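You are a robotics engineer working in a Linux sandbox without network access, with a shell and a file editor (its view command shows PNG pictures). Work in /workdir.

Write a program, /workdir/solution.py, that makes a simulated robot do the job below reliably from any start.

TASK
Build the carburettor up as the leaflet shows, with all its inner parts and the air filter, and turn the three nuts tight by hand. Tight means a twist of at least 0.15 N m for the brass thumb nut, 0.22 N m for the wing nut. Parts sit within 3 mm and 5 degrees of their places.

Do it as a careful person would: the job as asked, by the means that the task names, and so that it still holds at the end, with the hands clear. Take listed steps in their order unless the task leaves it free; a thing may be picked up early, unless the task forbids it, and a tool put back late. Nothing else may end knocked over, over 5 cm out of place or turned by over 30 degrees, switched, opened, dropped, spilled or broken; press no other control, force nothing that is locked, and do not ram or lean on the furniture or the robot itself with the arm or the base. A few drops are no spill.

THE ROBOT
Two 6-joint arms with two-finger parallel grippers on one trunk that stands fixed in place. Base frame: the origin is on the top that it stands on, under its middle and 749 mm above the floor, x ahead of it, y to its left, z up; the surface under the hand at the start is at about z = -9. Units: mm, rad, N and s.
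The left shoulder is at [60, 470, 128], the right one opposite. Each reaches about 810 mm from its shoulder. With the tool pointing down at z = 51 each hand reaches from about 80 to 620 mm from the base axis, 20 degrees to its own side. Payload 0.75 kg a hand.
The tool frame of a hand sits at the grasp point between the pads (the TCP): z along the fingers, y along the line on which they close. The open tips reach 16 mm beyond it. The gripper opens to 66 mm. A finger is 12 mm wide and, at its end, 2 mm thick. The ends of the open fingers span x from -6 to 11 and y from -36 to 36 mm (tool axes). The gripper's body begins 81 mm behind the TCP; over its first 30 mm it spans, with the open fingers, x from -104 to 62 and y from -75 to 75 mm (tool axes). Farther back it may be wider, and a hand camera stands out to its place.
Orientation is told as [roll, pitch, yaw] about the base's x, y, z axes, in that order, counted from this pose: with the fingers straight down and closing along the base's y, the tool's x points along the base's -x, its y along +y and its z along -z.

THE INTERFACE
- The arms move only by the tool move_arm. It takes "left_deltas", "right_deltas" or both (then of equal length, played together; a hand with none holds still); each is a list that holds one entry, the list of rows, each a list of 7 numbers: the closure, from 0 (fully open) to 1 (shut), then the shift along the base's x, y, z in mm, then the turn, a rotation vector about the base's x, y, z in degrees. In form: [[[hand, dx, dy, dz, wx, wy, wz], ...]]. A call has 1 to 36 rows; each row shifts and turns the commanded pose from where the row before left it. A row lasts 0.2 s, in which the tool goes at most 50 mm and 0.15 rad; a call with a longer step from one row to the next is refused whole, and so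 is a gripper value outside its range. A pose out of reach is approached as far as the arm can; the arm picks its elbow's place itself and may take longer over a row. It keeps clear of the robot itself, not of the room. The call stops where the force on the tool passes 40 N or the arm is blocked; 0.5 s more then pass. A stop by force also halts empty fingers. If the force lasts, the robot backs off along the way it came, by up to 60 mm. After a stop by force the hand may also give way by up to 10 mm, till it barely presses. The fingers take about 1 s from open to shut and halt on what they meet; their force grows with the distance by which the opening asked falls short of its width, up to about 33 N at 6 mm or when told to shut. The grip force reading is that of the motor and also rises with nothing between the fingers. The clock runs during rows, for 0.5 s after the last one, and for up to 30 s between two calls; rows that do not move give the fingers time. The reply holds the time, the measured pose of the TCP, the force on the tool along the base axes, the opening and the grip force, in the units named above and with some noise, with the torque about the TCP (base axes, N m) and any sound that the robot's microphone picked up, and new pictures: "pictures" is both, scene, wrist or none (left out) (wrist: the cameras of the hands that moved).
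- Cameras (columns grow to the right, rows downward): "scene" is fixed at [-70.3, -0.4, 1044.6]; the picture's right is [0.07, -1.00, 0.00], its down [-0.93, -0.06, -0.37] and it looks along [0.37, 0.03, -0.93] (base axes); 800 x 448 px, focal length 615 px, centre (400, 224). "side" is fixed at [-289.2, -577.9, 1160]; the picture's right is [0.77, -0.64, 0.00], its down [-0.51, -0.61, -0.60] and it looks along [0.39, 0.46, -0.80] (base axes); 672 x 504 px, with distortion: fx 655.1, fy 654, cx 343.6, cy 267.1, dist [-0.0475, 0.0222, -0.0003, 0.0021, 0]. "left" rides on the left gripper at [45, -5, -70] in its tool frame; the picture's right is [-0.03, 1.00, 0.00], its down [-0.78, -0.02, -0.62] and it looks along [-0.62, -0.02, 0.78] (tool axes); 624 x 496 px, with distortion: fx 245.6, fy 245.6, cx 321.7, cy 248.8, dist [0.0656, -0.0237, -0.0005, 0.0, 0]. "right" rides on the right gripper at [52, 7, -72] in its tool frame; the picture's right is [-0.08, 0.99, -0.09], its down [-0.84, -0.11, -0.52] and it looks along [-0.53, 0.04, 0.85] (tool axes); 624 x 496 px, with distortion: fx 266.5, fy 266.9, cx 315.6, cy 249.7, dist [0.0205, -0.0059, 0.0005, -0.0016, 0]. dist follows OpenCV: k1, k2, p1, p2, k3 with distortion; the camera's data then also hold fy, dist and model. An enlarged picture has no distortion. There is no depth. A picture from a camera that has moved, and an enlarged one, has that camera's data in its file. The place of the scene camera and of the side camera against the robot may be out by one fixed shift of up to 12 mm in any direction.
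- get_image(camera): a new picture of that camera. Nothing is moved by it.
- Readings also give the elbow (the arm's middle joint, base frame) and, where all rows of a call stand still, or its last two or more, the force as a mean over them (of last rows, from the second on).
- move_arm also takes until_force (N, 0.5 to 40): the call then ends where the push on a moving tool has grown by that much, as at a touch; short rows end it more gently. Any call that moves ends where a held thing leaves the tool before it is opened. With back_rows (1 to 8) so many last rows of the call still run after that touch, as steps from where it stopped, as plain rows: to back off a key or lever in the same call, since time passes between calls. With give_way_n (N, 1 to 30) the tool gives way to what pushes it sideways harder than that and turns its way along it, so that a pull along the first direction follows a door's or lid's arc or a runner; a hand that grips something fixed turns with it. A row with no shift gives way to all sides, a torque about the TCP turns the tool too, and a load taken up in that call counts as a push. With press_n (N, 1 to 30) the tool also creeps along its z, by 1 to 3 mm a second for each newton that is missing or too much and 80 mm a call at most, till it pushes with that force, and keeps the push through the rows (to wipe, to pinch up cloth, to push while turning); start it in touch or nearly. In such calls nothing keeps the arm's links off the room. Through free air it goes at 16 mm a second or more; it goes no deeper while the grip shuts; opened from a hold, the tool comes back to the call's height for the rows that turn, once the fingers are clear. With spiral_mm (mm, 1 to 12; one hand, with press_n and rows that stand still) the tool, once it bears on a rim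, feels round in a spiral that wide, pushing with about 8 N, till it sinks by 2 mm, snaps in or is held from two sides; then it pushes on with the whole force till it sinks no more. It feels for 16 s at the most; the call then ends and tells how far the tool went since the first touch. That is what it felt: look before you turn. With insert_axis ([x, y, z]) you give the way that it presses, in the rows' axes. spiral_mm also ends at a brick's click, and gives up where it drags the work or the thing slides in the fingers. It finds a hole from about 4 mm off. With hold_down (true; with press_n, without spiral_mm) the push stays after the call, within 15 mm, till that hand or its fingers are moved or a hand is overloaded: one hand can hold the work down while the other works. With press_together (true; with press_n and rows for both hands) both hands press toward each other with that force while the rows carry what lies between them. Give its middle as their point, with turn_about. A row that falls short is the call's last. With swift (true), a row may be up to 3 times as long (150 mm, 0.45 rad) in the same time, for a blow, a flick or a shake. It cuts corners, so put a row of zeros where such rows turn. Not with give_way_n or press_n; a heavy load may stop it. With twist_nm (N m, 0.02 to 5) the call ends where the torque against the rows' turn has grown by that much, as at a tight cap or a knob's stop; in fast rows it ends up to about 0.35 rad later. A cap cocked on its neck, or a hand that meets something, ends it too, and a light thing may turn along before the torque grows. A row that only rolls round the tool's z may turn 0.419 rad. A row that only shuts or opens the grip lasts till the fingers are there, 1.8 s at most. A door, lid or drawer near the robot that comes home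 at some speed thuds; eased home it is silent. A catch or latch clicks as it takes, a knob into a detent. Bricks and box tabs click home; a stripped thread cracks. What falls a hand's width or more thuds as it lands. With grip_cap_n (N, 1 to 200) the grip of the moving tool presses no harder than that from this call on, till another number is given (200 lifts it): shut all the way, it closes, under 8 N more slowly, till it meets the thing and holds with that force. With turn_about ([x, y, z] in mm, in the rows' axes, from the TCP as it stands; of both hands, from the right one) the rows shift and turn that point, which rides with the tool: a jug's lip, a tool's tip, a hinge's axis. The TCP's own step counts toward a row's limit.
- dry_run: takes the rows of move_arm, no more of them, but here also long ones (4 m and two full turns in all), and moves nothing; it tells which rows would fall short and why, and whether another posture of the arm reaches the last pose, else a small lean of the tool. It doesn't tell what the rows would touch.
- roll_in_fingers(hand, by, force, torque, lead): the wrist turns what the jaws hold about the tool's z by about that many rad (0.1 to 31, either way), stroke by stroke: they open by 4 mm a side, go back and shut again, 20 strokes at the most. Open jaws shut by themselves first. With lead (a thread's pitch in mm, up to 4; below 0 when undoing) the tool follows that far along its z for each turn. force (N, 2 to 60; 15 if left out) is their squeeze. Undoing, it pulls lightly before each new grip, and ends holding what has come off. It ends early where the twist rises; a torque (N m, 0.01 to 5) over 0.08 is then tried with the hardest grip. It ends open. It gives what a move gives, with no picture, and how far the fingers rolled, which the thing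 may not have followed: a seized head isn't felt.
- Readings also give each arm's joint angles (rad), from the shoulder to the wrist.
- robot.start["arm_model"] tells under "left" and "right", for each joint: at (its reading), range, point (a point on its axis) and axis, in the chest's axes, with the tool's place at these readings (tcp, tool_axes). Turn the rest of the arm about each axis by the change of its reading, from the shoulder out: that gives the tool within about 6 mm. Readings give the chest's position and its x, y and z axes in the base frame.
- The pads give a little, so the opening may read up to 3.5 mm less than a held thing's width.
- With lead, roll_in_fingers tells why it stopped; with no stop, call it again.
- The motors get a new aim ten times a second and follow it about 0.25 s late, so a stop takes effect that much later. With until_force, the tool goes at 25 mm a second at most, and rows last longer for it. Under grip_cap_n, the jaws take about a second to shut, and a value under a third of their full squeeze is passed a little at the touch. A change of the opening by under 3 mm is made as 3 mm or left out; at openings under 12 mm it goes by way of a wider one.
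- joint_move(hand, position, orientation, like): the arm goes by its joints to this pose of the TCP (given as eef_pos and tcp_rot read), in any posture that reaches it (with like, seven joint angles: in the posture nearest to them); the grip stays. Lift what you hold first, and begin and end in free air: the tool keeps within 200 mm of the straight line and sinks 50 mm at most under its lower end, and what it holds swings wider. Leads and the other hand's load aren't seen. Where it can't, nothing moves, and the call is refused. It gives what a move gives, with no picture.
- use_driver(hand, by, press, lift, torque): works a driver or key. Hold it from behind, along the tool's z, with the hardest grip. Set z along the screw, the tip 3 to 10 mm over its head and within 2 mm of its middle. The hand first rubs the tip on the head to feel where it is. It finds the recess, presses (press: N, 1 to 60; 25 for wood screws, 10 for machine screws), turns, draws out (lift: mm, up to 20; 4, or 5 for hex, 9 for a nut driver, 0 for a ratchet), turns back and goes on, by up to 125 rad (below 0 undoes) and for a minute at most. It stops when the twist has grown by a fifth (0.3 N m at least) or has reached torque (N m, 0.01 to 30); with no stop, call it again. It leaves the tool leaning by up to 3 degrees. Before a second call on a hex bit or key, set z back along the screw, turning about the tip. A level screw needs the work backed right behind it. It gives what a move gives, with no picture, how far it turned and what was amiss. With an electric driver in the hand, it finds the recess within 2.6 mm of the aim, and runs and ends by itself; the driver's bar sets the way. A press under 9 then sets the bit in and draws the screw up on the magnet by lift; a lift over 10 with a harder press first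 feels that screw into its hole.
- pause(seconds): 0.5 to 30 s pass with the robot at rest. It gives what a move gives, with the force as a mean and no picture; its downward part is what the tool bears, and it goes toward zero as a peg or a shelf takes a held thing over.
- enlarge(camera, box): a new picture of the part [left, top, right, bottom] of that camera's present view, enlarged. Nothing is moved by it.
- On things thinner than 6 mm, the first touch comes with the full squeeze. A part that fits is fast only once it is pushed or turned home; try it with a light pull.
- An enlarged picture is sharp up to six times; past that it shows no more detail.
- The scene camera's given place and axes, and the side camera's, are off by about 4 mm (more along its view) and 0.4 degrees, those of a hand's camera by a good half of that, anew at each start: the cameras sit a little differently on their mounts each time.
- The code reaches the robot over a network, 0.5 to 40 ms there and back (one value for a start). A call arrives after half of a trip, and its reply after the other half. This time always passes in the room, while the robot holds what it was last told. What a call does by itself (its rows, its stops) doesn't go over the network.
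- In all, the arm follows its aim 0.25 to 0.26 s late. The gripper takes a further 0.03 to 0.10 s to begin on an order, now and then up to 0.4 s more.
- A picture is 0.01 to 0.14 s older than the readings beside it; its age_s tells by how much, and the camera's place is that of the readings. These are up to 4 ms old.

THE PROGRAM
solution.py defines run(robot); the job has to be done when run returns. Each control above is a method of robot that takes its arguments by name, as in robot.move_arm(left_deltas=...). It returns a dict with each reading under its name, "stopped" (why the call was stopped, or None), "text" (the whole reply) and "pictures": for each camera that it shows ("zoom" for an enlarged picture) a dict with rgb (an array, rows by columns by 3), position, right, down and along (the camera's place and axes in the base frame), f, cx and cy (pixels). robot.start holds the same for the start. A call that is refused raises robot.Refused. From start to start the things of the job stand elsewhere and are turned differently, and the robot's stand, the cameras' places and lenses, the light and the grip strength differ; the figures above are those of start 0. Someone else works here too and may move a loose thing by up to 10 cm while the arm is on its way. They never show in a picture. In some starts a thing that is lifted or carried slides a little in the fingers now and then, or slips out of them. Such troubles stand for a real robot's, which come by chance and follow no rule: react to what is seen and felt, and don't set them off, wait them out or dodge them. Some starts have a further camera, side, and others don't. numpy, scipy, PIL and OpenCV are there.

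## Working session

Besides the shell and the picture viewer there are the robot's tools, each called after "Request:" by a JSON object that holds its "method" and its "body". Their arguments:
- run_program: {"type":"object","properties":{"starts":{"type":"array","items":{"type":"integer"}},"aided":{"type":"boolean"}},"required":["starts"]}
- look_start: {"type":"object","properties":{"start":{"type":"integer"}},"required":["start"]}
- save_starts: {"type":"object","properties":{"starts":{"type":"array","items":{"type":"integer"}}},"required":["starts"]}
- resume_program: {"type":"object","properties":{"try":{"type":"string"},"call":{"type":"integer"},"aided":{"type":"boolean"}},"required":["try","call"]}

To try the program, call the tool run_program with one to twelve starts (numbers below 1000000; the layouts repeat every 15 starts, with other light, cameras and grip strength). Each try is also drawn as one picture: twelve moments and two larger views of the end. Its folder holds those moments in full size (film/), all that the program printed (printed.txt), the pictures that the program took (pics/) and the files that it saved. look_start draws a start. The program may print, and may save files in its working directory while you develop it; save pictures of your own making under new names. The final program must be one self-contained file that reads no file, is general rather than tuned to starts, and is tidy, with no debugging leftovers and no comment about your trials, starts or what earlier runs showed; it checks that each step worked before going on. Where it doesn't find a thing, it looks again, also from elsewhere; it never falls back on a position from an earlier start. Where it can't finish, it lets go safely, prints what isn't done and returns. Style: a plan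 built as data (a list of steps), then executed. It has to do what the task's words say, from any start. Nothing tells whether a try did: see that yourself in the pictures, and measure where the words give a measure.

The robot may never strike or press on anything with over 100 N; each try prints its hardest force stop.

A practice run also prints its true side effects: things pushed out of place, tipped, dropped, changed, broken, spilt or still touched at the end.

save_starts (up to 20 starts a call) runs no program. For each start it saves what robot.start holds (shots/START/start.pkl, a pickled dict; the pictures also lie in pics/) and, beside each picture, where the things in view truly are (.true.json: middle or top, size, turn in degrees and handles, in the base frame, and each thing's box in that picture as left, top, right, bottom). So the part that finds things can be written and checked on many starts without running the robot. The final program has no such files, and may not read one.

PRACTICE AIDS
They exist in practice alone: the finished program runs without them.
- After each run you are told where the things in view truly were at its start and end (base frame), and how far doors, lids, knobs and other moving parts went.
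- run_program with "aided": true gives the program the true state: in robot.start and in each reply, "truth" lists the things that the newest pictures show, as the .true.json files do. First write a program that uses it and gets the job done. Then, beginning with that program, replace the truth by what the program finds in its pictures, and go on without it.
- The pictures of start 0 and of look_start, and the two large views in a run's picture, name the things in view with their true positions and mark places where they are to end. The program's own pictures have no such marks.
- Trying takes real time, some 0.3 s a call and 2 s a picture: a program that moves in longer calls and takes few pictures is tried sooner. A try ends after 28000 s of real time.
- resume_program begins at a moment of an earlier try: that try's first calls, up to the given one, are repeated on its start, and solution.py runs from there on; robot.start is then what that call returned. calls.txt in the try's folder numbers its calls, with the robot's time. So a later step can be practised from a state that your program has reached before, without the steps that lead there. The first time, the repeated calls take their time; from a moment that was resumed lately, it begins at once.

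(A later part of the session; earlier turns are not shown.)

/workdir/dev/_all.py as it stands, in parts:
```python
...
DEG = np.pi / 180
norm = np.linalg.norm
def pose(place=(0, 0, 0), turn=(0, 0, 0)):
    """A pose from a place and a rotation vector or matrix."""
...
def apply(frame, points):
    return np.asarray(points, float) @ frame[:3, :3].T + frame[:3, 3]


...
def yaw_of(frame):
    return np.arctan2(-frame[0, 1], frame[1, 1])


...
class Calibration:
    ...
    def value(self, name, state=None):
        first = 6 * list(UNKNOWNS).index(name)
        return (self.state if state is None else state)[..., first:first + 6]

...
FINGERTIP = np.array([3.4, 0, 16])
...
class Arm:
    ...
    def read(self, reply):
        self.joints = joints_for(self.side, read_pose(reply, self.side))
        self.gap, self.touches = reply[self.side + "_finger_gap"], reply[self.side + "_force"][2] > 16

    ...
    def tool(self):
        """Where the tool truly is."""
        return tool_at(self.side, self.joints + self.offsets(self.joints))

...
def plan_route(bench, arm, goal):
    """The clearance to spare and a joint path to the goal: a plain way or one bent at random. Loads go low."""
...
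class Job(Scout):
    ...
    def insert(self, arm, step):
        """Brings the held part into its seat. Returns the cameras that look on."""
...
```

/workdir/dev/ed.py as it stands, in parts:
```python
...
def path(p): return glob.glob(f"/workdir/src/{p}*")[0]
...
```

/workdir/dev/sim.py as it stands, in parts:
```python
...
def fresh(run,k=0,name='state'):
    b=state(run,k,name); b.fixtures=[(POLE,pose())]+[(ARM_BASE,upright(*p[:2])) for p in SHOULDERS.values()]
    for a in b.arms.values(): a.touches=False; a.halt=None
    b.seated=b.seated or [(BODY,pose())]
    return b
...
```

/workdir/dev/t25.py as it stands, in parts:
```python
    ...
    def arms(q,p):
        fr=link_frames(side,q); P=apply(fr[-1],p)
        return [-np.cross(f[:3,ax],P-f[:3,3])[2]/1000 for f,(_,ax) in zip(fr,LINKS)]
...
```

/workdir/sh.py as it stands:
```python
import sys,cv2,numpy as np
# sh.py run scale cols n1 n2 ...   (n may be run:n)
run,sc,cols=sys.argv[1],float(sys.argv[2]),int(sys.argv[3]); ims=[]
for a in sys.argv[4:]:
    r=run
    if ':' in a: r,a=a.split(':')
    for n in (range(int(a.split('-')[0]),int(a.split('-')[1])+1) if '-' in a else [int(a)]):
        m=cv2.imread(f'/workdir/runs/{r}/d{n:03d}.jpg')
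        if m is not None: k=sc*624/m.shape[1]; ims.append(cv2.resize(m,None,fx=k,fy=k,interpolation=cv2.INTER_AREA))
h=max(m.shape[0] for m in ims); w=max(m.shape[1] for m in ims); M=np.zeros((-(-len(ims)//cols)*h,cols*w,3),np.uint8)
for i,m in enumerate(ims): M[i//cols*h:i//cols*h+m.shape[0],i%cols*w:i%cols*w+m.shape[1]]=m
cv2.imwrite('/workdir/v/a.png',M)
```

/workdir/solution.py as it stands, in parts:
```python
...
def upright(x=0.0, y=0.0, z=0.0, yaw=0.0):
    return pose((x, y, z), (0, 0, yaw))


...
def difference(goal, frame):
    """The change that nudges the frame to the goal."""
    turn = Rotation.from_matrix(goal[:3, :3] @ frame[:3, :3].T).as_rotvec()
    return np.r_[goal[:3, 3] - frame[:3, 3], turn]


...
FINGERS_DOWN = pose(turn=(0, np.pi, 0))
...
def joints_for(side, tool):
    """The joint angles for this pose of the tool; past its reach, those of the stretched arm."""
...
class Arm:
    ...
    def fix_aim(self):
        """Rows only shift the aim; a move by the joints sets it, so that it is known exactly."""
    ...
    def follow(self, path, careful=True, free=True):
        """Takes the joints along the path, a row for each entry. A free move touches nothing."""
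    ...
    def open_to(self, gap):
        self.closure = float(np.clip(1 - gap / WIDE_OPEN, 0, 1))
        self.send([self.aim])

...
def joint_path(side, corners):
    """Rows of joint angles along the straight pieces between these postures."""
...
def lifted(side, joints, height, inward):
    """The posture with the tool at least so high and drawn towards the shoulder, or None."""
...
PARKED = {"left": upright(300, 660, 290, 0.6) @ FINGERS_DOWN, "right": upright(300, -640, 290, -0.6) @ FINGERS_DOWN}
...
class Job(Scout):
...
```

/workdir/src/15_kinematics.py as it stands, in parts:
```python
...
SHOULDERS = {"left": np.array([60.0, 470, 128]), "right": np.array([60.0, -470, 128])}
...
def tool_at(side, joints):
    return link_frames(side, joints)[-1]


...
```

Request:
{"method": "run_program", "body": {"starts": [161,163,164,171], "aided": true}}

```text
start 161: the program ran to its end; ended at 3003 s after 1602 calls; force stops 0; side effects: none; picture: runs/037_start161/film.png
truly, at the start (base frame, mm): brass emulsion tube middle [193.0, 238.0, 15.0], turned -84.0 degrees; brass emulsion tube middle [196.0, 204.0, 15.0], turned -84.0 degrees; pump spring middle [200.0, 167.0, 5.0], turned -84.0 degrees; pump plunger middle [204.0, 130.0, 7.0], turned -84.0 degrees; fuel strainer middle [93.0, 240.0, 11.0], turned -52.0 degrees; grey choke tube middle [401.0, 11.0, 8.0], turned -75.0 degrees; grey choke tube middle [251.0, 164.0, 8.0], turned -80.0 degrees; booster venturi middle [274.0, 243.0, 1.0], turned -79.0 degrees; booster venturi middle [229.0, 315.0, 1.0], turned -94.0 degrees; brass float middle [365.0, 111.0, 8.0], turned -96.0 degrees; green gasket middle [263.0, -196.0, 5.0], turned -84.0 degrees; top cover middle [247.0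, -377.0, 30.0], turned -118.0 degrees; filter element middle [387.0, 259.0, 12.0], turned -92.0 degrees; filter lid middle [444.0, -144.0, 2.0], turned -80.0 degrees; brass thumb nut middle [415.0, -251.0, 2.0], turned -66.0 degrees; brass thumb nut middle [419.0, -334.0, 2.0], turned -52.0 degrees
truly, at the end (base frame, mm): brass emulsion tube middle [272.0, 3.0, 56.0], turned 110.0 degrees; brass emulsion tube middle [275.0, -20.0, 56.0], turned -8.0 degrees; pump spring middle [270.0, -62.0, 46.0], turned -86.0 degrees; pump plunger middle [270.0, -61.0, 64.0], turned -7.0 degrees; fuel strainer middle [258.0, 42.0, 56.0], turned 40.0 degrees; grey choke tube middle [251.0, -34.0, 53.0], turned -79.0 degrees; grey choke tube middle [246.0, 11.0, 53.0], turned 56.0 degrees; booster venturi middle [246.0, 11.0, 70.0], turned -79.0 degrees; booster venturi middle [250.0, -34.0, 70.0], turned -84.0 degrees; brass float middle [300.0, -4.0, 53.0], turned -84.0 degrees; green gasket middle [272.0, -9.0, 64.0], turned -83.0 degrees; top cover middle [254.0, -11.0, 102.0], turned -84.0 degrees; filter element middle [248.0, -12.0, 100.0], turned -106.0 degrees; filter lid middle [249.0, -11.0, 123.0], turned -150.0 degrees; brass thumb nut middle [300.0, 50.0, 90.0], turned -148.0 degrees; brass thumb nut middle [312.0, -60.0, 90.0], turned -165.0 degrees
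Trouble: dropped for a test.
Trouble: the choke tube is not where it was.
Trouble: dropped for a test.
Trouble: dropped for a test.
Trouble: dropped for a test.
Trouble: dropped for a test.
Trouble: dropped for a test.
Trouble: dropped for a test.
Trouble: dropped for a test.
Trouble: dropped for a test.
Trouble: dropped for a test.
Trouble: the left arm did not get there (out of reach).
Trouble: the left arm did not get there (out of reach).
Trouble: the left arm did not get there (out of reach).
Trouble: the left arm did not get there (out of reach).
Trouble: the left arm did not get there (out of reach).
Trouble: the left arm did not get there (out of reach).
The carburettor is built up.

start 163: the program ran to its end; ended at 5988 s after 2828 calls; force stops 0; side effects: cb wing nut was dropped, not set down; picture: runs/037_start163/film.png
truly, at the start (base frame, mm): brass emulsion tube middle [240.0, 201.0, 18.0], turned -92.0 degrees; brass emulsion tube middle [238.0, 166.0, 18.0], turned -92.0 degrees; pump spring middle [237.0, 129.0, 8.0], turned -92.0 degrees; pump plunger middle [235.0, 92.0, 10.0], turned -92.0 degrees; fuel strainer middle [289.0, 322.0, 14.0], turned -107.0 degrees; grey choke tube middle [398.0, -16.0, 11.0], turned -82.0 degrees; grey choke tube middle [320.0, 136.0, 11.0], turned -91.0 degrees; booster venturi middle [181.0, 221.0, 3.0], turned -63.0 degrees; booster venturi middle [314.0, 267.0, 3.0], turned -119.0 degrees; brass float middle [424.0, 69.0, 11.0], turned -123.0 degrees; green gasket middle [245.0, -239.0, 8.0], turned -92.0 degrees; top cover middle [247.0, -410.0, 33.0], turned -98.0 degrees; filter element middle [419.0, 197.0, 15.0], turned -98.0 degrees; filter lid middle [426.0, -153.0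, 4.0], turned -93.0 degrees; brass thumb nut middle [369.0, -353.0, 5.0], turned -111.0 degrees; brass thumb nut middle [435.0, -305.0, 5.0], turned -64.0 degrees
truly, at the end (base frame, mm): brass emulsion tube middle [284.0, -43.0, 59.0], turned 89.0 degrees; brass emulsion tube middle [283.0, -67.0, 59.0], turned 14.0 degrees; pump spring middle [272.0, -106.0, 49.0], turned -138.0 degrees; pump plunger middle [272.0, -107.0, 67.0], turned 69.0 degrees; fuel strainer middle [276.0, -3.0, 58.0], turned -116.0 degrees; grey choke tube middle [259.0, -32.0, 56.0], turned -59.0 degrees; grey choke tube middle [257.0, -77.0, 56.0], turned -48.0 degrees; booster venturi middle [257.0, -77.0, 73.0], turned 147.0 degrees; booster venturi middle [259.0, -31.0, 73.0], turned -93.0 degrees; brass float middle [312.0, -56.0, 63.0], turned -92.0 degrees; green gasket middle [283.0, -55.0, 67.0], turned -92.0 degrees; top cover middle [264.0, -54.0, 106.0], turned -92.0 degrees; filter element middle [258.0, -54.0, 104.0], turned -15.0 degrees; filter lid middle [258.0, -54.0, 127.0], turned -10.0 degrees; brass thumb nut middle [313.0, -112.0, 94.0], turned 13.0 degrees; brass thumb nut middle [318.0, -1.0, 94.0], turned 154.0 degrees
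Trouble: dropped for a test.
Trouble: dropped for a test.
Trouble: dropped for a test.
Trouble: dropped for a test.
Trouble: dropped for a test.
Trouble: dropped for a test.
Trouble: dropped for a test.
Trouble: dropped for a test.
Trouble: dropped for a test.
Trouble: no hand can get at the wing nut.
Trouble: no hand can get at the wing nut.
Trouble: no hand can get at the wing nut.
Trouble: no hand can get at the wing nut.
Trouble: no hand can get at the wing nut.
The carburettor is built up.

start 164: the simulator could not run this start; take another

start 171: the program ran to its end; ended at 4882 s after 2510 calls; force stops 5, the hardest at 45 N; side effects: cb nut is still touched; cb cover is still touched; picture: runs/037_start171/film.png
truly, at the start (base frame, mm): brass emulsion tube middle [246.0, 312.0, 13.0], turned -94.0 degrees; brass emulsion tube middle [244.0, 279.0, 13.0], turned -94.0 degrees; pump spring middle [242.0, 243.0, 4.0], turned -94.0 degrees; pump plunger middle [240.0, 208.0, 6.0], turned -94.0 degrees; fuel strainer middle [203.0, 340.0, 9.0], turned -106.0 degrees; grey choke tube middle [297.0, 194.0, 6.0], turned -110.0 degrees; grey choke tube middle [424.0, 127.0, 6.0], turned -106.0 degrees; booster venturi middle [308.0, 328.0, -1.0], turned -69.0 degrees; booster venturi middle [341.0, 393.0, -1.0], turned -84.0 degrees; brass float middle [367.0, 202.0, 7.0], turned -102.0 degrees; green gasket middle [241.0, -126.0, 4.0], turned -94.0 degrees; top cover middle [182.0, -286.0, 28.0], turned -86.0 degrees; filter element middle [449.0, 338.0, 10.0], turned -123.0 degrees; filter lid middle [388.0, -100.0, 0.0], turned -90.0 degrees; brass thumb nut middle [296.0, -262.0, 1.0], turned -86.0 degrees; brass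 thumb nut middle [328.0, -331.0, 1.0], turned -110.0 degrees
truly, at the end (base frame, mm): brass emulsion tube middle [284.0, 68.0, 53.0], turned 132.0 degrees; brass emulsion tube middle [283.0, 46.0, 53.0], turned -4.0 degrees; pump spring middle [272.0, 8.0, 43.0], turned -90.0 degrees; pump plunger middle [271.0, 9.0, 60.0], turned -119.0 degrees; fuel strainer middle [278.0, 107.0, 52.0], turned 161.0 degrees; grey choke tube middle [259.0, 38.0, 49.0], turned -49.0 degrees; grey choke tube middle [262.0, 80.0, 49.0], turned -49.0 degrees; booster venturi middle [262.0, 81.0, 66.0], turned -109.0 degrees; booster venturi middle [259.0, 38.0, 66.0], turned 154.0 degrees; brass float middle [184.0, -29.0, 5.0], turned -178.0 degrees; green gasket middle [273.0, -77.0, 4.0], turned -29.0 degrees; top cover middle [162.0, 66.0, 62.0], turned -159.0 degrees; filter element middle [449.0, 338.0, 10.0], turned -123.0 degrees; filter lid middle [388.0, -100.0, 0.0], turned -90.0 degrees; brass thumb nut middle [311.0, 2.0, 86.0], turned 154.0 degrees; brass thumb nut middle [194.0, -6.0, 42.0], turned 28.0 degrees
Trouble: dropped for a test.
Trouble: dropped for a test.
Trouble: the booster venturi is not where it was.
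Trouble: dropped for a test.
Trouble: dropped for a test.
Trouble: dropped for a test.
Trouble: dropped for a test.
Trouble: dropped for a test.
Trouble: no hand can get at the float.
Trouble: no hand can get at the float.
Trouble: no hand can get at the float.
Trouble: no hand can get at the float.
Trouble: no hand can get at the float.
Trouble: dropped for a test.
The top cover has slipped out over its seat.
Trouble: the top cover is not seen in its seat.
Trouble: something is in the way of the left hand.
Trouble: the top cover is not where it was.
Trouble: the top cover is nowhere to be seen.
Trouble: dropped for a test.
Trouble: the right arm did not get there (stopped in row 14 (right hand): the force on the tool passed its limit at 44 N (the readings are from after the stop); the commanded pose is now the measured one).
Trouble: the right arm did not get there (stopped in row 13 (right hand): the force on the tool passed its limit at 43 N (the readings are from after the stop); the commanded pose is now the measured one).
Trouble: the right arm did not get there (stopped in row 14 (right hand): the force on the tool passed its limit at 45 N (the readings are from after the stop); the commanded pose is now the measured one).
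Trouble: the right arm did not get there (stopped in row 14 (right hand): the force on the tool passed its limit at 40 N (the readings are from after the stop); the commanded pose is now the measured one).
Trouble: the right arm did not get there (stopped in row 6 (right hand): the force on the tool passed its limit at 45 N (the readings are from after the stop); the commanded pose is now the measured one).
ine(half_x=60.8, half_y=60.8, corner=60.8, x=0.0, y=0.0), holes=(), bevel=0.0, blind=False, frame=array([[  1.,   0.,   0.,   0.],
       [  0.,   1.,   0., -25.],
       [  0.,   0.,   1.,   0.],
       [  0.,   0.,   0.,   1.]])), Prism(bottom=22, top=22, outline=Outline(half_x=43, half_y=43, corner=43, x=0.0, y=0.0), holes=(), bevel=0.0, blind=False, frame=array([[  1.,   0.,   0.,   0.],
       [  0.,   1.,   0., -25.],
       [  0.,   0.,   1.,   0.],
       [  0.,   0.,   0.,   1.]]))], mark_play=5, twin_marks=False, levels=(0,), sway=0.5, squeeze=200.0, push=0.0, twist=0.0, weight=0.3)
```

```bash
cd /workdir; cat > dev/drops.py <<'E'
import glob,re,sys
for f in sorted(glob.glob(f'/workdir/runs/{sys.argv[1]}*/log.txt')):
    run=f.split('/')[-2]; L=open(f).read(); print(run)
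    for p in re.split(r'\|STEP ',L)[1:]:
        if 'DROP' not in p and 'FAILED' not in p: continue
        R=lambda s:re.sub(r'(\d)\.\d*',r'\1',s)
        d=re.findall(r'DROP \w+ (.*)',p); tr=re.findall(r'^1\|\d+\|  pic \d+ trace (\S+) (\[.*?\] lean \d+)',p,re.M)
        print(' ',p.split(' t=')[0],'FAIL' if 'FAILED' in p else 'ok',R(' '.join(d)),'|','; '.join(a+' '+R(b) for a,b in tr[:4]),'| n',len(tr),'mis',p.count('MISHAP')-1,'put',p.count('put down'),'nudge',p.count('nudge'))
E
python dev/drops.py 037 | cut -c1-230
```

```text
037_start161
  0 choke tube ok 14 18 [218 58 92] | 0.49 [249 11 52] lean 2; 0.11 [49 27 26] lean 87; 0.44 [254 -32 51] lean 3; 0.17 [ 232 -178 10] lean 72 | n 4 mis 0 put 0 nudge 0
  2 booster venturi ok 4 17 [276 228 56] | 0.76 [250 294 0] lean 0 | n 1 mis 0 put 0 nudge 0
  6 pump spring ok 13 11 [272 -61 100] | 0.75 [249 0 84] lean 1 | n 1 mis 0 put 0 nudge 0
  7 pump plunger ok 3 9 [221 85 69] | 0.70 [181 105 1] lean 99; 0.70 [136 -52 -2] lean 98; 0.81 [189 -57 3] lean 1 | n 3 mis 0 put 2 nudge 0
  8 fuel strainer ok 6 12 [147 150 38] | 0.83 [124 154 1] lean 90 | n 1 mis 0 put 0 nudge 0
  10 gasket ok 6 8 [285 -66 128] | 0.32 [274 -39 7] lean 6 | n 1 mis 0 put 0 nudge 0
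  11 top cover ok 10 15 [ 333 -151 104] | 0.21 [ 326 -163 42] lean 21 | n 1 mis 0 put 0 nudge 0
  12 thumb nut ok 7 14 [ 390 -162 39] | 0.73 [ 388 -179 3 ] lean 58 | n 1 mis 0 put 1 nudge 0
  14 filter element ok 10 15 [322 59 124 ] | 0.78 [348 110 13] lean 3 | n 1 mis 0 put 0 nudge 0
  15 filter lid ok 8 12 [356 -64 151] | 0.88 [366 -81 4] lean 4 | n 1 mis 0 put 0 nudge 0
  16 wing nut FAIL  |  | n 0 mis 5 put 0 nudge 0
037_start163
  1 choke tube ok 12 15 [291 31 106] | 0.49 [261 -33 54] lean 2; 0.19 [ 257 -158 31] lean 73; 0.64 [65 20 13] lean 90; 0.68 [ 73 -15 14] lean 90 | n 5 mis 0 put 0 nudge 2
  3 booster venturi ok 7 15 [333 143 50] | 0.73 [314 194 6] lean 3 | n 1 mis 0 put 0 nudge 0
  7 pump plunger ok 9 12 [273 -42 124] | 0.68 [248 -32 87] lean 95 | n 1 mis 0 put 1 nudge 0
  8 fuel strainer ok 5 13 [324 202 49] | 0.25 [238 131 16] lean 151; 0.79 [339 348 6] lean 89 | n 2 mis 0 put 0 nudge 0
  9 float ok 6 8 [354 -20 99] | 0.64 [418 -21 14] lean 9 | n 1 mis 0 put 0 nudge 0
  11 top cover ok 5 18 [ 323 -313 59] | 0.17 [ 291 -324 38] lean 10 | n 1 mis 0 put 0 nudge 0
  12 thumb nut ok 13 12 [ 316 -114 128] | 0.45 [256 -79 77] lean 38; 0.71 [ 341 -273 5] lean 86; 0.77 [ 144 -134 5] lean 1 | n 3 mis 0 put 1 nudge 0
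  14 filter element ok 12 16 [315 -10 180 ] | 0.12 [259 -55 97] lean 3; 0.70 [460 60 16] lean 1 | n 2 mis 0 put 0 nudge 0
  16 wing nut FAIL 8 42 [171 384 108 ] | 0.58 [131 349 5] lean 121; 0.40 [162 364 7] lean 53; 0.41 [165 368 3] lean 124; 0.18 [237 72 3] lean 95 | n 60 mis 5 put 1 nudge 1
037_start164
  1 choke tube ok 7 7 [144 189 97] | 0.51 [145 190 50] lean 2; 0.37 [219 182 8] lean 89; 0.50 [146 191 50] lean 1; 0.73 [ 79 318 11] lean 90 | n 144 mis 3 put 0 nudge 2
037_start171
  0 choke tube ok 11 17 [227 159 63 ] | 0.67 [193 208 8] lean 90 | n 1 mis 0 put 0 nudge 0
  2 booster venturi ok 3 19 [357 335 38] | 0.75 [345 384 -1] lean 1; 0.73 [358 332 -2] lean 1 | n 2 mis 1 put 0 nudge 0
  3 booster venturi ok 15 20 [293 139 95 ] | 0.73 [309 169 -2 ] lean 0 | n 1 mis 0 put 0 nudge 0
  6 pump spring ok 3 10 [264 178 34] | 0.81 [322 247 -0] lean 1 | n 1 mis 0 put 0 nudge 0
  7 pump plunger ok 10 10 [272 6 92 ] | 0.74 [272 77 80] lean 1 | n 1 mis 0 put 0 nudge 0
  8 fuel strainer ok 3 14 [235 290 39] | 0.80 [213 327 8] lean 1 | n 1 mis 0 put 0 nudge 0
  9 float FAIL 14 15 [293 79 96] | 0.70 [256 34 39 ] lean 91; 0.54 [263 75 38] lean 88; 0.69 [260 74 39] lean 88; 0.67 [259 36 38] lean 92 | n 5 mis 5 put 0 nudge 0
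  10 gasket ok 9 8 [283 55 118] | 0.38 [283 55 58] lean 1 | n 1 mis 0 put 0 nudge 0
  11 top cover FAIL  | 0.38 [252 70 110] lean 12; 0.15 [268 54 99] lean 0; 0.04 [164 -55 47] lean 26; 0.08 [319 -94 38] lean 21 | n 62 mis 3 put 0 nudge 0
  13 thumb nut FAIL 17 16 [143 -44 31] | 0.36 [175 -29 -0] lean 100; 0.64 [ 205 -157 -0] lean 92; 0.73 [145 90 1] lean 179; 0.71 [100 -1 1] lean 179 | n 4 mis 5 put 8 nudge 0
```

```bash
cd /workdir && ./lg 037_start161 2 16 16 | grep -v "   follow" | cut -c1-420 | head -30; du -sh runs; df -h /workdir | tail -1
```

```text
1486|STEP 16 wing nut t=2840 cpu=1667
1495|  plan wing nut inf
1504|  plan wing nut 12.13 left [-0.48 0.21 0.79 -0.17 1.34 -0.14] tilt 44.17
1504|  travel left [176.21 371.33 67.23] spare 12.81 rows 15
1505|MISHAP the left arm did not get there (out of reach)
1514|  plan wing nut inf
1523|  plan wing nut 15.27 left [-0.67 -0.12 0.99 -0.05 1.05 -0.09] tilt 20.16
1523|  travel left [171.55 370.56 71.97] spare 21.79 rows 7
1524|MISHAP the left arm did not get there (out of reach)
1533|  plan wing nut inf
1542|  plan wing nut 22.27 left [-0.67 -0.12 0.99 -0.05 1.05 -0.09] tilt 20.16
1542|  travel left [171.55 370.56 71.97] spare 21.79 rows 7
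1543|MISHAP the left arm did not get there (out of reach)
1552|  plan wing nut inf
1561|  plan wing nut 29.27 left [-0.67 -0.12 0.99 -0.05 1.05 -0.09] tilt 20.16
1561|  travel left [171.55 370.56 71.97] spare 21.79 rows 7
1562|MISHAP the left arm did not get there (out of reach)
1571|  plan wing nut inf
1580|  plan wing nut 36.27 left [-0.67 -0.12 0.99 -0.05 1.05 -0.09] tilt 20.16
1580|  travel left [171.55 370.56 71.97] spare 21.79 rows 7
1581|MISHAP the left arm did not get there (out of reach)
1590|  plan wing nut inf
1599|  plan wing nut 43.27 left [-0.67 -0.12 0.99 -0.05 1.05 -0.09] tilt 20.16
1599|  travel left [171.55 370.56 71.97] spare 21.79 rows 7
1600|MISHAP the left arm did not get there (out of reach)
1600|FAILED
1600|  travel left [300. 660. 290.] spare 21.18 rows 15
1601|  travel right [ 300. -640. 290.] spare 1.86 rows 24
1602|RESULT 0 left
1602|END t=3003 cpu=1807
15G	runs
/dev/vda        252G   18G   65G  21% /
```

```bash
cd /workdir && ./lg 037_start163 1 9 9 | cut -c1-150 | head -30; ./lg 037_start164 1 1 1 | grep -E "trace 0.[4-9]|MISHAP|nudge|plan" | cut -c1-130 | head -30
```

```text
778|STEP 9 float t=1427 cpu=807
778|  plan float 10.59 left [-0.69 0.75 -0.42 -0.37 1.24 -1.56] tilt 20.27
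780|  pic 279 inspect float 0.82 [ 1.47 -0.64 3.57 -0.43 -1.34 -0.34]
785|  pic 280 inspect float 0.82 [ 0.08 -0.12 -0.32 -0.4 -0.57 0.11]
792|  shut 25.50 of 26.61
794|DROP carry 6 8 [354.71 -20.73 99.86]
795|MISHAP dropped for a test
796|  lost at [354.71 -20.73 99.86] 0.00
818|  TRACE 10 cpu=810
818|  fallen float 28800 [0.6 0.39 0.61 0.64 0.6 0.49 0.5 0.45 0.6 0.43 0.53 0.5 0.48 0.42 0.64 0.31 0.18 0.06]
818|  pic 286 trace 0.64 [418.1 -21.86 14.42] lean 9
818|  plan float 12.13 left [-0.79 0.71 -0.26 -0.7 0.77 1.49] tilt 37.64
820|  pic 287 inspect float 0.54 [1.47 0.23 0.19 0.59 0.16 0.02]
824|  pic 288 inspect float 0.66 [ 0.1 -0.02 0.08 0.41 0.78 0.11]
830|  shut 26.00 of 26.63
835|  line up [ 1.82 0.72 -13.48 -0. -5.29 -0.06] support 0.55
840|  line up [ 0.23 0.07 -0.65 -0.12 -0.84 -0.21] support 0.53
841|  down to 21.00 left [-0.32 -0.21 -1.16 -0.05 0.18 0.01]
843|  height 22.20 enough 22.97 0.51
849|  pic 303 seat 0.39 [ 0.46 0.05 1.39 1.05 0.22 -1.1 ]
107|  plan choke tube 4.46 left [-1.27 -0.16 0.91 0.03 0.85 -0.24] tilt 2.21
121|MISHAP dropped for a test
144|  pic 58 trace 0.51 [145.63 190.25 50.84] lean 2
182|  pic 65 trace 0.50 [146.54 191.23 50.84] lean 1
200|  pic 68 trace 0.73 [ 79.02 318.46 11.49] lean 90
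205|  plan choke tube inf
210|  plan choke tube inf
210|  nudge left [107.78 330.37 -2.24] [ 48.65 305.88 -2.24] lean 36.10
213|MISHAP the left arm did not get there (stopped in row 5 (left hand): the force on the tool passed its limit at 65 N (the readi
270|  pic 78 trace 0.45 [146.33 190.56 49.82] lean 2
308|  pic 85 trace 0.50 [145.84 190.21 50.72] lean 1
443|  pic 108 trace 0.48 [146.56 191. 50.62] lean 4
555|  pic 128 trace 0.51 [-39.19 81.86 7.16] lean 66
655|  pic 147 trace 0.48 [118.85 154.18 20.93] lean 4
1092|  plan choke tube inf
1118|  plan choke tube inf
1118|  nudge left [-67.96 69.94 -2.24] [-8.83 94.44 -2.24] lean 36.10
1200|  pic 241 trace 0.40 [117.38 155.6 31.86] lean 1
1379|  pic 273 trace 0.47 [146.4 191.13 50.57] lean 1
1464|  pic 289 trace 0.49 [146.16 190.46 50.03] lean 4
1994|  plan choke tube inf
1994|  plan choke tube inf
1994|MISHAP no hand can get at the choke tube
2012|  pic 398 trace 0.50 [146.47 190.03 51.05] lean 2
2032|  pic 402 trace 0.46 [146.61 190.93 50.99] lean 4
2068|  pic 408 trace 0.50 [110.34 188.85 19.12] lean 66
2088|  pic 412 trace 0.40 [146.26 189.85 50.58] lean 3
2149|  pic 421 trace 0.46 [162.3 226.75 15.64] lean 80
2289|  pic 448 trace 0.45 [146.65 190.39 50.63] lean 5
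2465|  pic 481 trace 0.48 [572.8 114.39 6.6 ] lean 51
```

```bash
cd /workdir && grep -E "^3\|(1505|1524)\|" runs/037_start161/log.txt | cut -c1-700; grep -h "out of reach" runs/0[23]*/log.txt | grep TEXT | cut -c1-260 | sort | uniq -c | head -12; grep -E "^.\|21[0-4]\|" runs/037_start164/log.txt | cut -c1-250; ls runs/037_start161/pics | head -3; python - <<'E'
import sys; sys.path.insert(0,'/workdir/dev')
from sim import *
b=fresh('037_start161',16)
print([(t.kind.name,t.frame[:3,3],yaw_of(t.frame)/DEG,t.likeness) for t in b.loose],b.level, b.calibration.value('left joints')/DEG)
E
```

```text
3|1505|    reply l F [1.5, -1.1, 2.5] T [0.12, 0.12, -0.05] gap 62.60 0.10
3|1505|    TEXT None ["left hand out of reach, approached as far as the arm can: row 16 (row 16: the arm would meet the robot's body; short by 19.0 mm and 0.0 rad)"]
3|1524|    reply l F [3.8, -1.3, 1.0] T [0.02, 0.17, -0.02] gap 62.60 0.00
3|1524|    TEXT None ["left hand out of reach, approached as far as the arm can: row 2 (row 2: the arm would meet the robot's body; short by 5.0 mm and 0.105 rad)"]
      1 1|501|    TEXT None ["left hand out of reach, approached as far as the arm can: row 5 (row 5: the arm would meet the robot's body; short by 5.0 mm and 0.0 rad)", 'stops so far: 1, the hardest at 40 N']
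      1 1|502|    TEXT None ["left hand out of reach, approached as far as the arm can: row 2 (row 2: the arm would meet the robot's body; short by 3.0 mm and 0.07 rad)", 'stops so far: 1, the hardest at 40 N']
      1 1|505|    TEXT None ["left hand out of reach, approached as far as the arm can: row 4 (row 4: the arm would meet the robot's body; short by 4.0 mm and 0.0 rad)", 'stops so far: 1, the hardest at 40 N']
      1 1|590|    TEXT None ["left hand out of reach, approached as far as the arm can: row 5 (row 5: the arm would meet the robot's body; short by 12.0 mm and 0.0 rad)", 'stops so far: 1, the hardest at 40 N']
      1 1|592|    TEXT None ["left hand out of reach, approached as far as the arm can: row 1 (row 1: the arm would meet the robot's body; short by 39.0 mm and 0.017 rad)", 'stops so far: 1, the hardest at 40 N']
      1 1|594|    TEXT None ["left hand out of reach, approached as far as the arm can: row 1 (row 1: the arm would meet the robot's body; short by 36.0 mm and 0.017 rad)", 'stops so far: 1, the hardest at 40 N']
      1 1|596|    TEXT None ["left hand out of reach, approached as far as the arm can: row 1 (row 1: the arm would meet the robot's body; short by 35.0 mm and 0.017 rad)", 'stops so far: 1, the hardest at 40 N']
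      1 1|598|    TEXT None ["left hand out of reach, approached as far as the arm can: row 1 (row 1: the arm would meet the robot's body; short by 37.0 mm and 0.017 rad)", 'stops so far: 1, the hardest at 40 N']
      1 1|600|    TEXT None ["left hand out of reach, approached as far as the arm can: row 1 (row 1: the arm would meet the robot's body; short by 36.0 mm and 0.035 rad)", 'stops so far: 1, the hardest at 40 N']
      1 3|1002|    TEXT None ['left hand out of reach, approached as far as the arm can: row 11 (row 11: joint 5 at its end (1 is at the shoulder); short by 21.0 mm and 0.017 rad)']
      1 3|1007|    TEXT None ['left hand out of reach, approached as far as the arm can: row 13 (row 13: joint 5 at its end (1 is at the shoulder); short by 16.0 mm and 0.122 rad)']
      1 3|1505|    TEXT None ["left hand out of reach, approached as far as the arm can: row 16 (row 16: the arm would meet the robot's body; short by 19.0 mm and 0.0 rad)"]
1|210|  plan choke tube inf
1|210|  nudge left [107.78 330.37 -2.24] [ 48.65 305.88 -2.24] lean 36.10
3|211|    reply l F [1.8, -3.8, 1.5] T [-0.04, 0.01, 0.04] gap 0.00 21.80
3|211|    TEXT None ['stops so far: 1, the hardest at 40 N']
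2|211|  travel left [ 87.51 314.26 35.93] spare 3.01 rows 28
3|212|    reply l F [1.4, -5.3, 22.7] T [0.17, -0.09, 0.14] gap 0.00 21.60
3|212|    TEXT None ['stops so far: 1, the hardest at 40 N']
2|212|   follow l 28 miss [ 0.51 -2.66 2.72] q [ 22.36 0.41 0.4 -26.33 -9.88 17.97] way [-1. 1. 1. 1. -1. 1.] aim [-0.02 -0.05 -0.04 0.03 -0.19 -0.03]
3|213|    reply l F [-2.7, 2.5, 12.3] T [0.09, 0.44, 0.06] gap 0.00 23.40
1|213|    TEXT stopped in row 5 (left hand): the force on the tool passed its limit at 65 N (the readings are from after the stop); the commanded pose is now the measured one ['stops so far: 2, the hardest at 65 N', 'stopped in row 5 (left hand): the
1|213|MISHAP the left arm did not get there (stopped in row 5 (left hand): the force on the tool passed its limit at 65 N (the readings are from after the stop); the commanded pose is now the measured one)
2|213|  travel left [ 40.04 320.25 155.5 ] spare 11.66 rows 38
3|214|    reply l F [-0.6, -5.4, 2.9] T [0.16, -0.11, -0.02] gap 65.60 0.00
3|214|    TEXT None ['stops so far: 2, the hardest at 65 N']
000_left.json
000_left.png
000_right.json
[('rack', array([201.75, 185.44,  -5.96]), np.float64(-83.77493850211303), np.float64(0.6877316446868108)), ('wing nut', array([166.11, 373.81,  -5.41]), np.float64(76.18388001710186), np.float64(0.5617205553153795))] -7.788545843561735 [-0.22 -0.07  0.15  0.59 -1.76  2.2 ]
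```

```bash
cd /workdir && python sh.py 037_start163 0.62 3 286 288 303 037_start164:68 037_start164:67 037_start164:71
```

```text
(no output)
```

View /workdir/v/a.png

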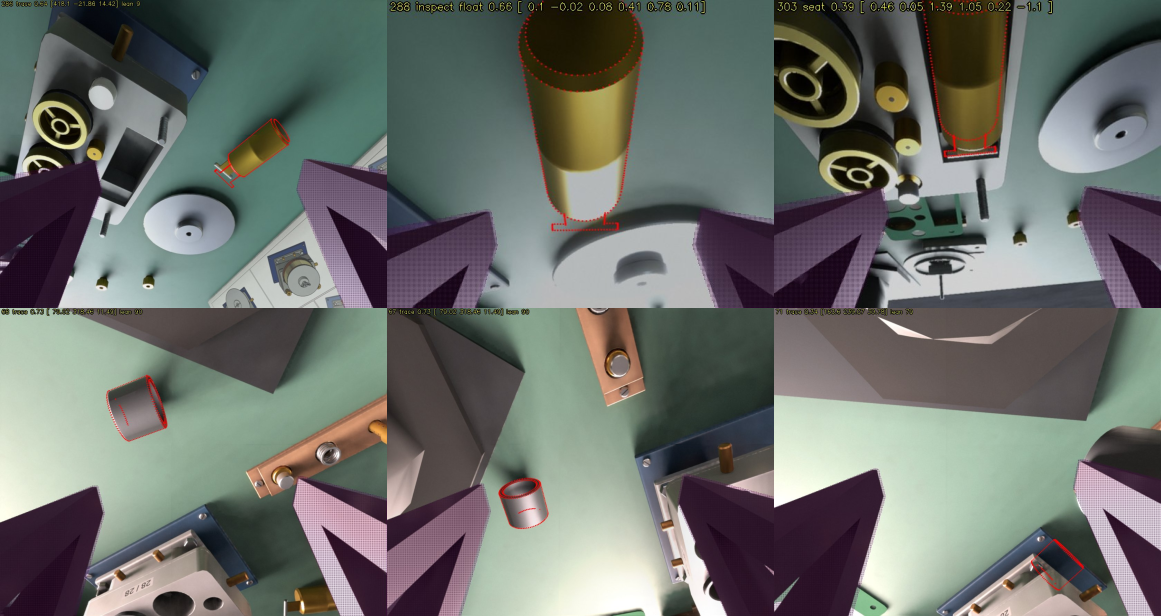

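```bash
cd /workdir && cat src/15_kinematics.py | sed -n 4,50p; python - <<'E'
import sys; sys.path.insert(0,'/workdir/dev')
from sim import *
b=fresh('037_start161',16); a=b.arms['left']; print(a.joints,a.tool[:3,3])
q=np.array([-0.48,0.21,0.79,-0.17,1.34,-0.14]); t=tool_at('left',q); print(t)
g=pose(np.array([176.21,371.33,67.23])-t[:3,3])@t
for q in plan_route(b,a,g)[1]: T=tool_at('left',q); print(q,T[:3,3],norm((apply(T,FINGERTIP)-SHOULDERS['left'])[:2]).round())
E
```

```text
SHOULDERS = {"left": np.array([60.0, 470, 128]), "right": np.array([60.0, -470, 128])}
LINKS = [((0, 0, 0), 2), ((0, 0, 0), 1), ((59.55, 0, 300), 1),
         ((200, 0, 0), 0), ((100, 0, 0), 1), ((70, 0, 0), 0)]
FLANGE = pose((129.8, 0, 0), (0, np.pi / 2, 0))
JOINT_RANGE = np.array([[-2.6, -1.7, -1.48, -2.0, 0.35, -2.98], [2.6, 1.16, 1.5, 2.0, 2.14, 2.98]])
FINGERS_DOWN = pose(turn=(0, np.pi, 0))


def link_frames(side, joints):
    """The frames of the six joints, and last that of the tool."""
    frames = [pose(SHOULDERS[side])]
    for (offset, axis), angle in zip(LINKS, joints):
        frames.append(frames[-1] @ pose(offset, np.eye(3)[axis] * angle))
    return frames[1:] + [frames[-1] @ FLANGE]


def tool_at(side, joints):
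    return link_frames(side, joints)[-1]


def jacobian(side, joints, point=(0, 0, 0)):
    """How each joint (the columns) shifts this point of the tool, and turns the tool."""
    *frames, tool = link_frames(side, joints)
    axes = np.array([frame[:3, axis] for frame, (_, axis) in zip(frames, LINKS)])
    return np.c_[np.cross(axes, apply(tool, point) - np.array(frames)[:, :3, 3]), axes].T


def joints_for(side, tool):
    """The joint angles for this pose of the tool; past its reach, those of the stretched arm."""
    x, y, z = tool[:3, 3] - 199.8 * tool[:3, 2] - SHOULDERS[side]
    upper, fore = np.hypot(59.55, 300), 300
    span = np.clip(norm((x, y, z)), 50, upper + fore - 0.01)
    heading, rise = np.arctan2(y, x), np.arctan2(z, np.hypot(x, y))
    lift = rise + np.arccos((upper ** 2 + span ** 2 - fore ** 2) / (2 * upper * span))
    dip = np.arccos((fore ** 2 + span ** 2 - upper ** 2) / (2 * fore * span)) - rise
    shoulder = np.arctan2(300, 59.55) - lift
    wrist = (upright(yaw=heading) @ pose(turn=(0, dip, 0)))[:3, :3].T @ tool[:3, :3] @ FLANGE[:3, :3].T
    return np.array([heading, shoulder, dip - shoulder, np.arctan2(wrist[1, 0], -wrist[2, 0]),
                     np.arccos(np.clip(wrist[0, 0], -1, 1)), np.arctan2(wrist[0, 1], wrist[0, 2])])


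def read_pose(reading, side):
    turn = Rotation.from_euler("xyz", reading[side + "_tcp_rot"]).as_matrix()
    return pose(reading[side + "_eef_pos"], turn) @ FINGERS_DOWN


[-1.19 -0.51  0.59 -0.01  0.91 -0.05] [177.7  174.42 229.76]
[[ -0.69   0.23  -0.68 174.53]
 [  0.16   0.97   0.17 373.27]
 [  0.7    0.01  -0.71  14.52]
 [  0.     0.     0.     1.  ]]
[-1.19 -0.51  0.6  -0.    0.88 -0.01] [177.7  174.42 229.76] 325.0
[-1.14 -0.47  0.61 -0.02  0.94 -0.02] [188.29 187.78 207.84] 315.0
[-1.08 -0.43  0.61 -0.03  0.99 -0.04] [196.89 202.75 187.56] 303.0
[-1.03 -0.4   0.62 -0.04  1.05 -0.05] [203.4  218.94 169.04] 291.0
[-0.97 -0.36  0.63 -0.05  1.11 -0.07] [207.81 235.95 152.39] 276.0
[-0.92 -0.32  0.64 -0.07  1.17 -0.08] [210.14 253.38 137.7 ] 262.0
[-0.86 -0.28  0.65 -0.08  1.23 -0.09] [210.5  270.87 125.02] 246.0
[-0.81 -0.24  0.66 -0.09  1.28 -0.11] [209.06 288.07 114.39] 230.0
[-0.76 -0.2   0.67 -0.1   1.34 -0.12] [206.   304.67 105.81] 214.0
[-0.7  -0.16  0.68 -0.12  1.4  -0.14] [201.58 320.41  99.27] 198.0
[-0.65 -0.13  0.69 -0.13  1.46 -0.15] [196.09 335.08  94.71] 182.0
[-0.59 -0.09  0.7  -0.14  1.52 -0.16] [189.81 348.51  92.08] 167.0
[-0.54 -0.05  0.71 -0.16  1.57 -0.18] [183.08 360.61  91.29] 153.0
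[-0.48 -0.01  0.71 -0.17  1.63 -0.19] [176.21 371.33  92.21] 140.0
[-0.48  0.06  0.74 -0.17  1.54 -0.18] [176.21 371.33  67.23] 140.0
```

```bash
cd /workdir && cat > dev/exp_tail.py <<'E'

def run(robot):
    job = Job(robot); bench = job.bench
    np.set_printoptions(precision=2, suppress=True, linewidth=200)
    for arm in bench.arms.values():
        arm.follow(joint_path(arm.side, [arm.joints, lifted(arm.side, arm.joints, 290, 0), joints_for(arm.side, PARKED[arm.side])]), careful=False)
        arm.fix_aim()
    arm = bench.arms['left']; S = SHOULDERS['left']
    def at(r, z, tilt, roll, head=-0.7):
        return upright(S[0], S[1], 0, head) @ pose((r, 0, z), (0, tilt, 0)) @ upright(yaw=roll) @ FINGERS_DOWN @ pose(-FINGERTIP)
    def go(t):
        try: arm.follow(joint_path('left', [arm.joints, joints_for('left', t)]), careful=False); return 'ok'
        except Mishap as m: return str(m)
    def scan(z, tilt, roll, closure, head=-0.7):
        rs = np.arange(200, 70, -4)
        aims = [arm.aim] + [at(r, z, tilt, roll, head) for r in rs]
        rows = [[closure, *(difference(b, a) / np.repeat([1, DEG], 3)).tolist()] for a, b in zip(aims, aims[1:])]
        text = robot.dry_run(left_deltas=[rows])['text']
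        listed = text.partition("fall short:")[2]
        n = re.findall(r"\d+", listed.partition("(")[0])
        return (str(rs[int(n[0]) - 1]) + ('b' if "robot's body" in listed else 'j')) if n else '-'
    go(at(260, 200, 0.3, 0))
    for tilt in (0, 0.35, 0.77):
        for roll in (0, 1.57):
            for closure in (0, 0.6):
                print(tilt, roll, closure, [scan(z, tilt, roll, closure) for z in (0, 20, 40, 60, 80, 100, 130, 170)])
    for head in (0, -0.35, -0.7, -1.05, -1.5):
        print('head', head, [scan(z, 0.77, 0, 0, head) for z in (0, 20, 40, 60, 80, 100, 130, 170)])
    mv = robot.move_arm
    class R:
        Refused = robot.Refused
        def move_arm(s, **k):
            r = mv(**k); print('   ', r['left_eef_pos'], [l for l in r['text'].splitlines() if 'reach' in l]); return r
    arm.robot = R()
    for closure in (0.05, 0.5):
        arm.closure = closure
        for q in ([-1.19, -0.51, 0.6, 0, 0.88, 0], [-0.48, -0.01, 0.71, -0.17, 1.63, -0.19], [-0.48, 0.06, 0.74, -0.18, 1.57, -0.22]):
            print(closure, q, go(tool_at('left', np.array(q))), arm.aim[:3, 3])
E
./build.py final; cat dev/exp_tail.py >> solution.py
```

```text
2408 lines
```

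Request:
{"method": "run_program", "body": {"starts": [161], "aided": true}}

```text
start 161: the program ran to its end; ended at 32 s after 147 calls; force stops 0; side effects: none; picture: runs/038_start161/film.png
truly, at the start (base frame, mm): brass emulsion tube middle [193.0, 238.0, 15.0], turned -84.0 degrees; brass emulsion tube middle [196.0, 204.0, 15.0], turned -84.0 degrees; pump spring middle [200.0, 167.0, 5.0], turned -84.0 degrees; pump plunger middle [204.0, 130.0, 7.0], turned -84.0 degrees; fuel strainer middle [93.0, 240.0, 11.0], turned -52.0 degrees; grey choke tube middle [401.0, 11.0, 8.0], turned -75.0 degrees; grey choke tube middle [251.0, 164.0, 8.0], turned -80.0 degrees; booster venturi middle [274.0, 243.0, 1.0], turned -79.0 degrees; booster venturi middle [229.0, 315.0, 1.0], turned -94.0 degrees; brass float middle [365.0, 111.0, 8.0], turned -96.0 degrees; green gasket middle [263.0, -196.0, 5.0], turned -84.0 degrees; top cover middle [247.0, -377.0, 30.0], turned -118.0 degrees; filter element middle [387.0, 259.0, 12.0], turned -92.0 degrees; filter lid middle [444.0, -144.0, 2.0], turned -80.0 degrees; brass thumb nut middle [415.0, -251.0, 2.0], turned -66.0 degrees; brass thumb nut middle [419.0, -334.0, 2.0], turned -52.0 degrees
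truly, at the end (base frame, mm): brass emulsion tube middle [193.0, 238.0, 15.0], turned -84.0 degrees; brass emulsion tube middle [196.0, 204.0, 15.0], turned -84.0 degrees; pump spring middle [200.0, 167.0, 5.0], turned -84.0 degrees; pump plunger middle [204.0, 130.0, 7.0], turned -84.0 degrees; fuel strainer middle [93.0, 240.0, 11.0], turned -52.0 degrees; grey choke tube middle [401.0, 11.0, 8.0], turned -75.0 degrees; grey choke tube middle [251.0, 164.0, 8.0], turned -80.0 degrees; booster venturi middle [274.0, 243.0, 1.0], turned -79.0 degrees; booster venturi middle [229.0, 315.0, 1.0], turned -94.0 degrees; brass float middle [365.0, 111.0, 8.0], turned -96.0 degrees; green gasket middle [263.0, -196.0, 5.0], turned -84.0 degrees; top cover middle [247.0, -377.0, 30.0], turned -118.0 degrees; filter element middle [387.0, 259.0, 12.0], turned -92.0 degrees; filter lid middle [444.0, -144.0, 2.0], turned -80.0 degrees; brass thumb nut middle [415.0, -251.0, 2.0], turned -66.0 degrees; brass thumb nut middle [419.0, -334.0, 2.0], turned -52.0 degrees
0 0 0 ['128b', '128b', '120b', '116b', '116b', '-', '-', '-']
0 0 0.6 ['128b', '128b', '120b', '116b', '116b', '-', '-', '-']
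0 1.57 0 ['172b', '172b', '164b', '156b', '148b', '96b', '-', '-']
0 1.57 0.6 ['172b', '172b', '164b', '156b', '148b', '96b', '-', '-']
0.35 0 0 ['108b', '112b', '112b', '112b', '112b', '-', '-', '-']
0.35 0 0.6 ['108b', '112b', '112b', '112b', '112b', '-', '-', '-']
0.35 1.57 0 ['148b', '148b', '148b', '148b', '96b', '88b', '-', '-']
0.35 1.57 0.6 ['148b', '148b', '148b', '148b', '96b', '88b', '-', '-']
0.77 0 0 ['92b', '104b', '112b', '112b', '112b', '-', '-', '-']
0.77 0 0.6 ['92b', '104b', '112b', '112b', '112b', '-', '-', '-']
0.77 1.57 0 ['136b', '140b', '140b', '136b', '92b', '92b', '-', '-']
0.77 1.57 0.6 ['136b', '140b', '140b', '136b', '92b', '92b', '-', '-']
head 0 ['88b', '104b', '112b', '112b', '112b', '-', '-', '-']
head -0.35 ['92b', '108b', '116b', '116b', '112b', '-', '-', '-']
head -0.7 ['92b', '104b', '112b', '112b', '112b', '-', '-', '-']
head -1.05 ['92b', '104b', '112b', '112b', '112b', '-', '-', '-']
head -1.5 ['88b', '104b', '108b', '108b', '108b', '-', '-', '-']
    [176.7, 174.6, 228.1] []
0.05 [-1.19, -0.51, 0.6, 0, 0.88, 0] ok [176.1 175.6 234.7]
    [174.7, 370.8, 92.3] []
0.05 [-0.48, -0.01, 0.71, -0.17, 1.63, -0.19] ok [173.4 372.3  92.7]
    [172.2, 372.4, 85.4] ["left hand out of reach, approached as far as the arm can: row 1 (row 1: the arm would meet the robot's body; short by 14.0 mm and 0.035 rad)"]
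0.05 [-0.48, 0.06, 0.74, -0.18, 1.57, -0.22] the left arm did not get there (out of reach) [171.65 372.76  86.95]
    [178.7, 174.2, 225.3] []
0.5 [-1.19, -0.51, 0.6, 0, 0.88, 0] ok [178.95 173.46 241.05]
    [176.6, 372.0, 91.0] []
0.5 [-0.48, -0.01, 0.71, -0.17, 1.63, -0.19] ok [174.05 373.56  94.35]
    [170.6, 371.5, 72.0] []
0.5 [-0.48, 0.06, 0.74, -0.18, 1.57, -0.22] ok [169.35 372.26  73.95]
```

```bash
cd /workdir && python - <<'E'
s=open('dev/exp_tail.py').read()
a=s.index("    for tilt in (0, 0.35, 0.77):")
s=s[:a]+'''    print('gap', arm.gap)
    def dry(r, tilt, roll, head):
        zs = np.arange(110, -5, -4)
        aims = [arm.aim] + [at(r, z, tilt, roll, head) for z in zs]
        rows = [[arm.closure, *(difference(b, a) / np.repeat([1, DEG], 3)).tolist()] for a, b in zip(aims, aims[1:])]
        n = re.findall(r"\\d+", robot.dry_run(left_deltas=[rows])['text'].partition("fall short:")[2].partition("(")[0])
        return [int(zs[int(k) - 1]) for k in n][:4]
    def at(r, z, tilt, yaw, head=-0.74):
        return upright(S[0], S[1], 0, head) @ upright(r, 0, z, yaw) @ pose(turn=(0, tilt, 0)) @ FINGERS_DOWN @ pose(-FINGERTIP)
    for gap in (63, 45, 25):
        go(at(200, 120, 0.3, 0)); arm.open_to(gap)
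        for yaw in (0, 0.5):
            for tilt in (0.35, 0.77):
                print(gap, yaw, tilt, [(r, dry(r, tilt, yaw, -0.74)) for r in (120, 130, 135, 140, 145, 150)])
'''
open('dev/exp_tail.py','w').write(s)
E
./build.py final; cat dev/exp_tail.py >> solution.py
```

```text
2408 lines
```

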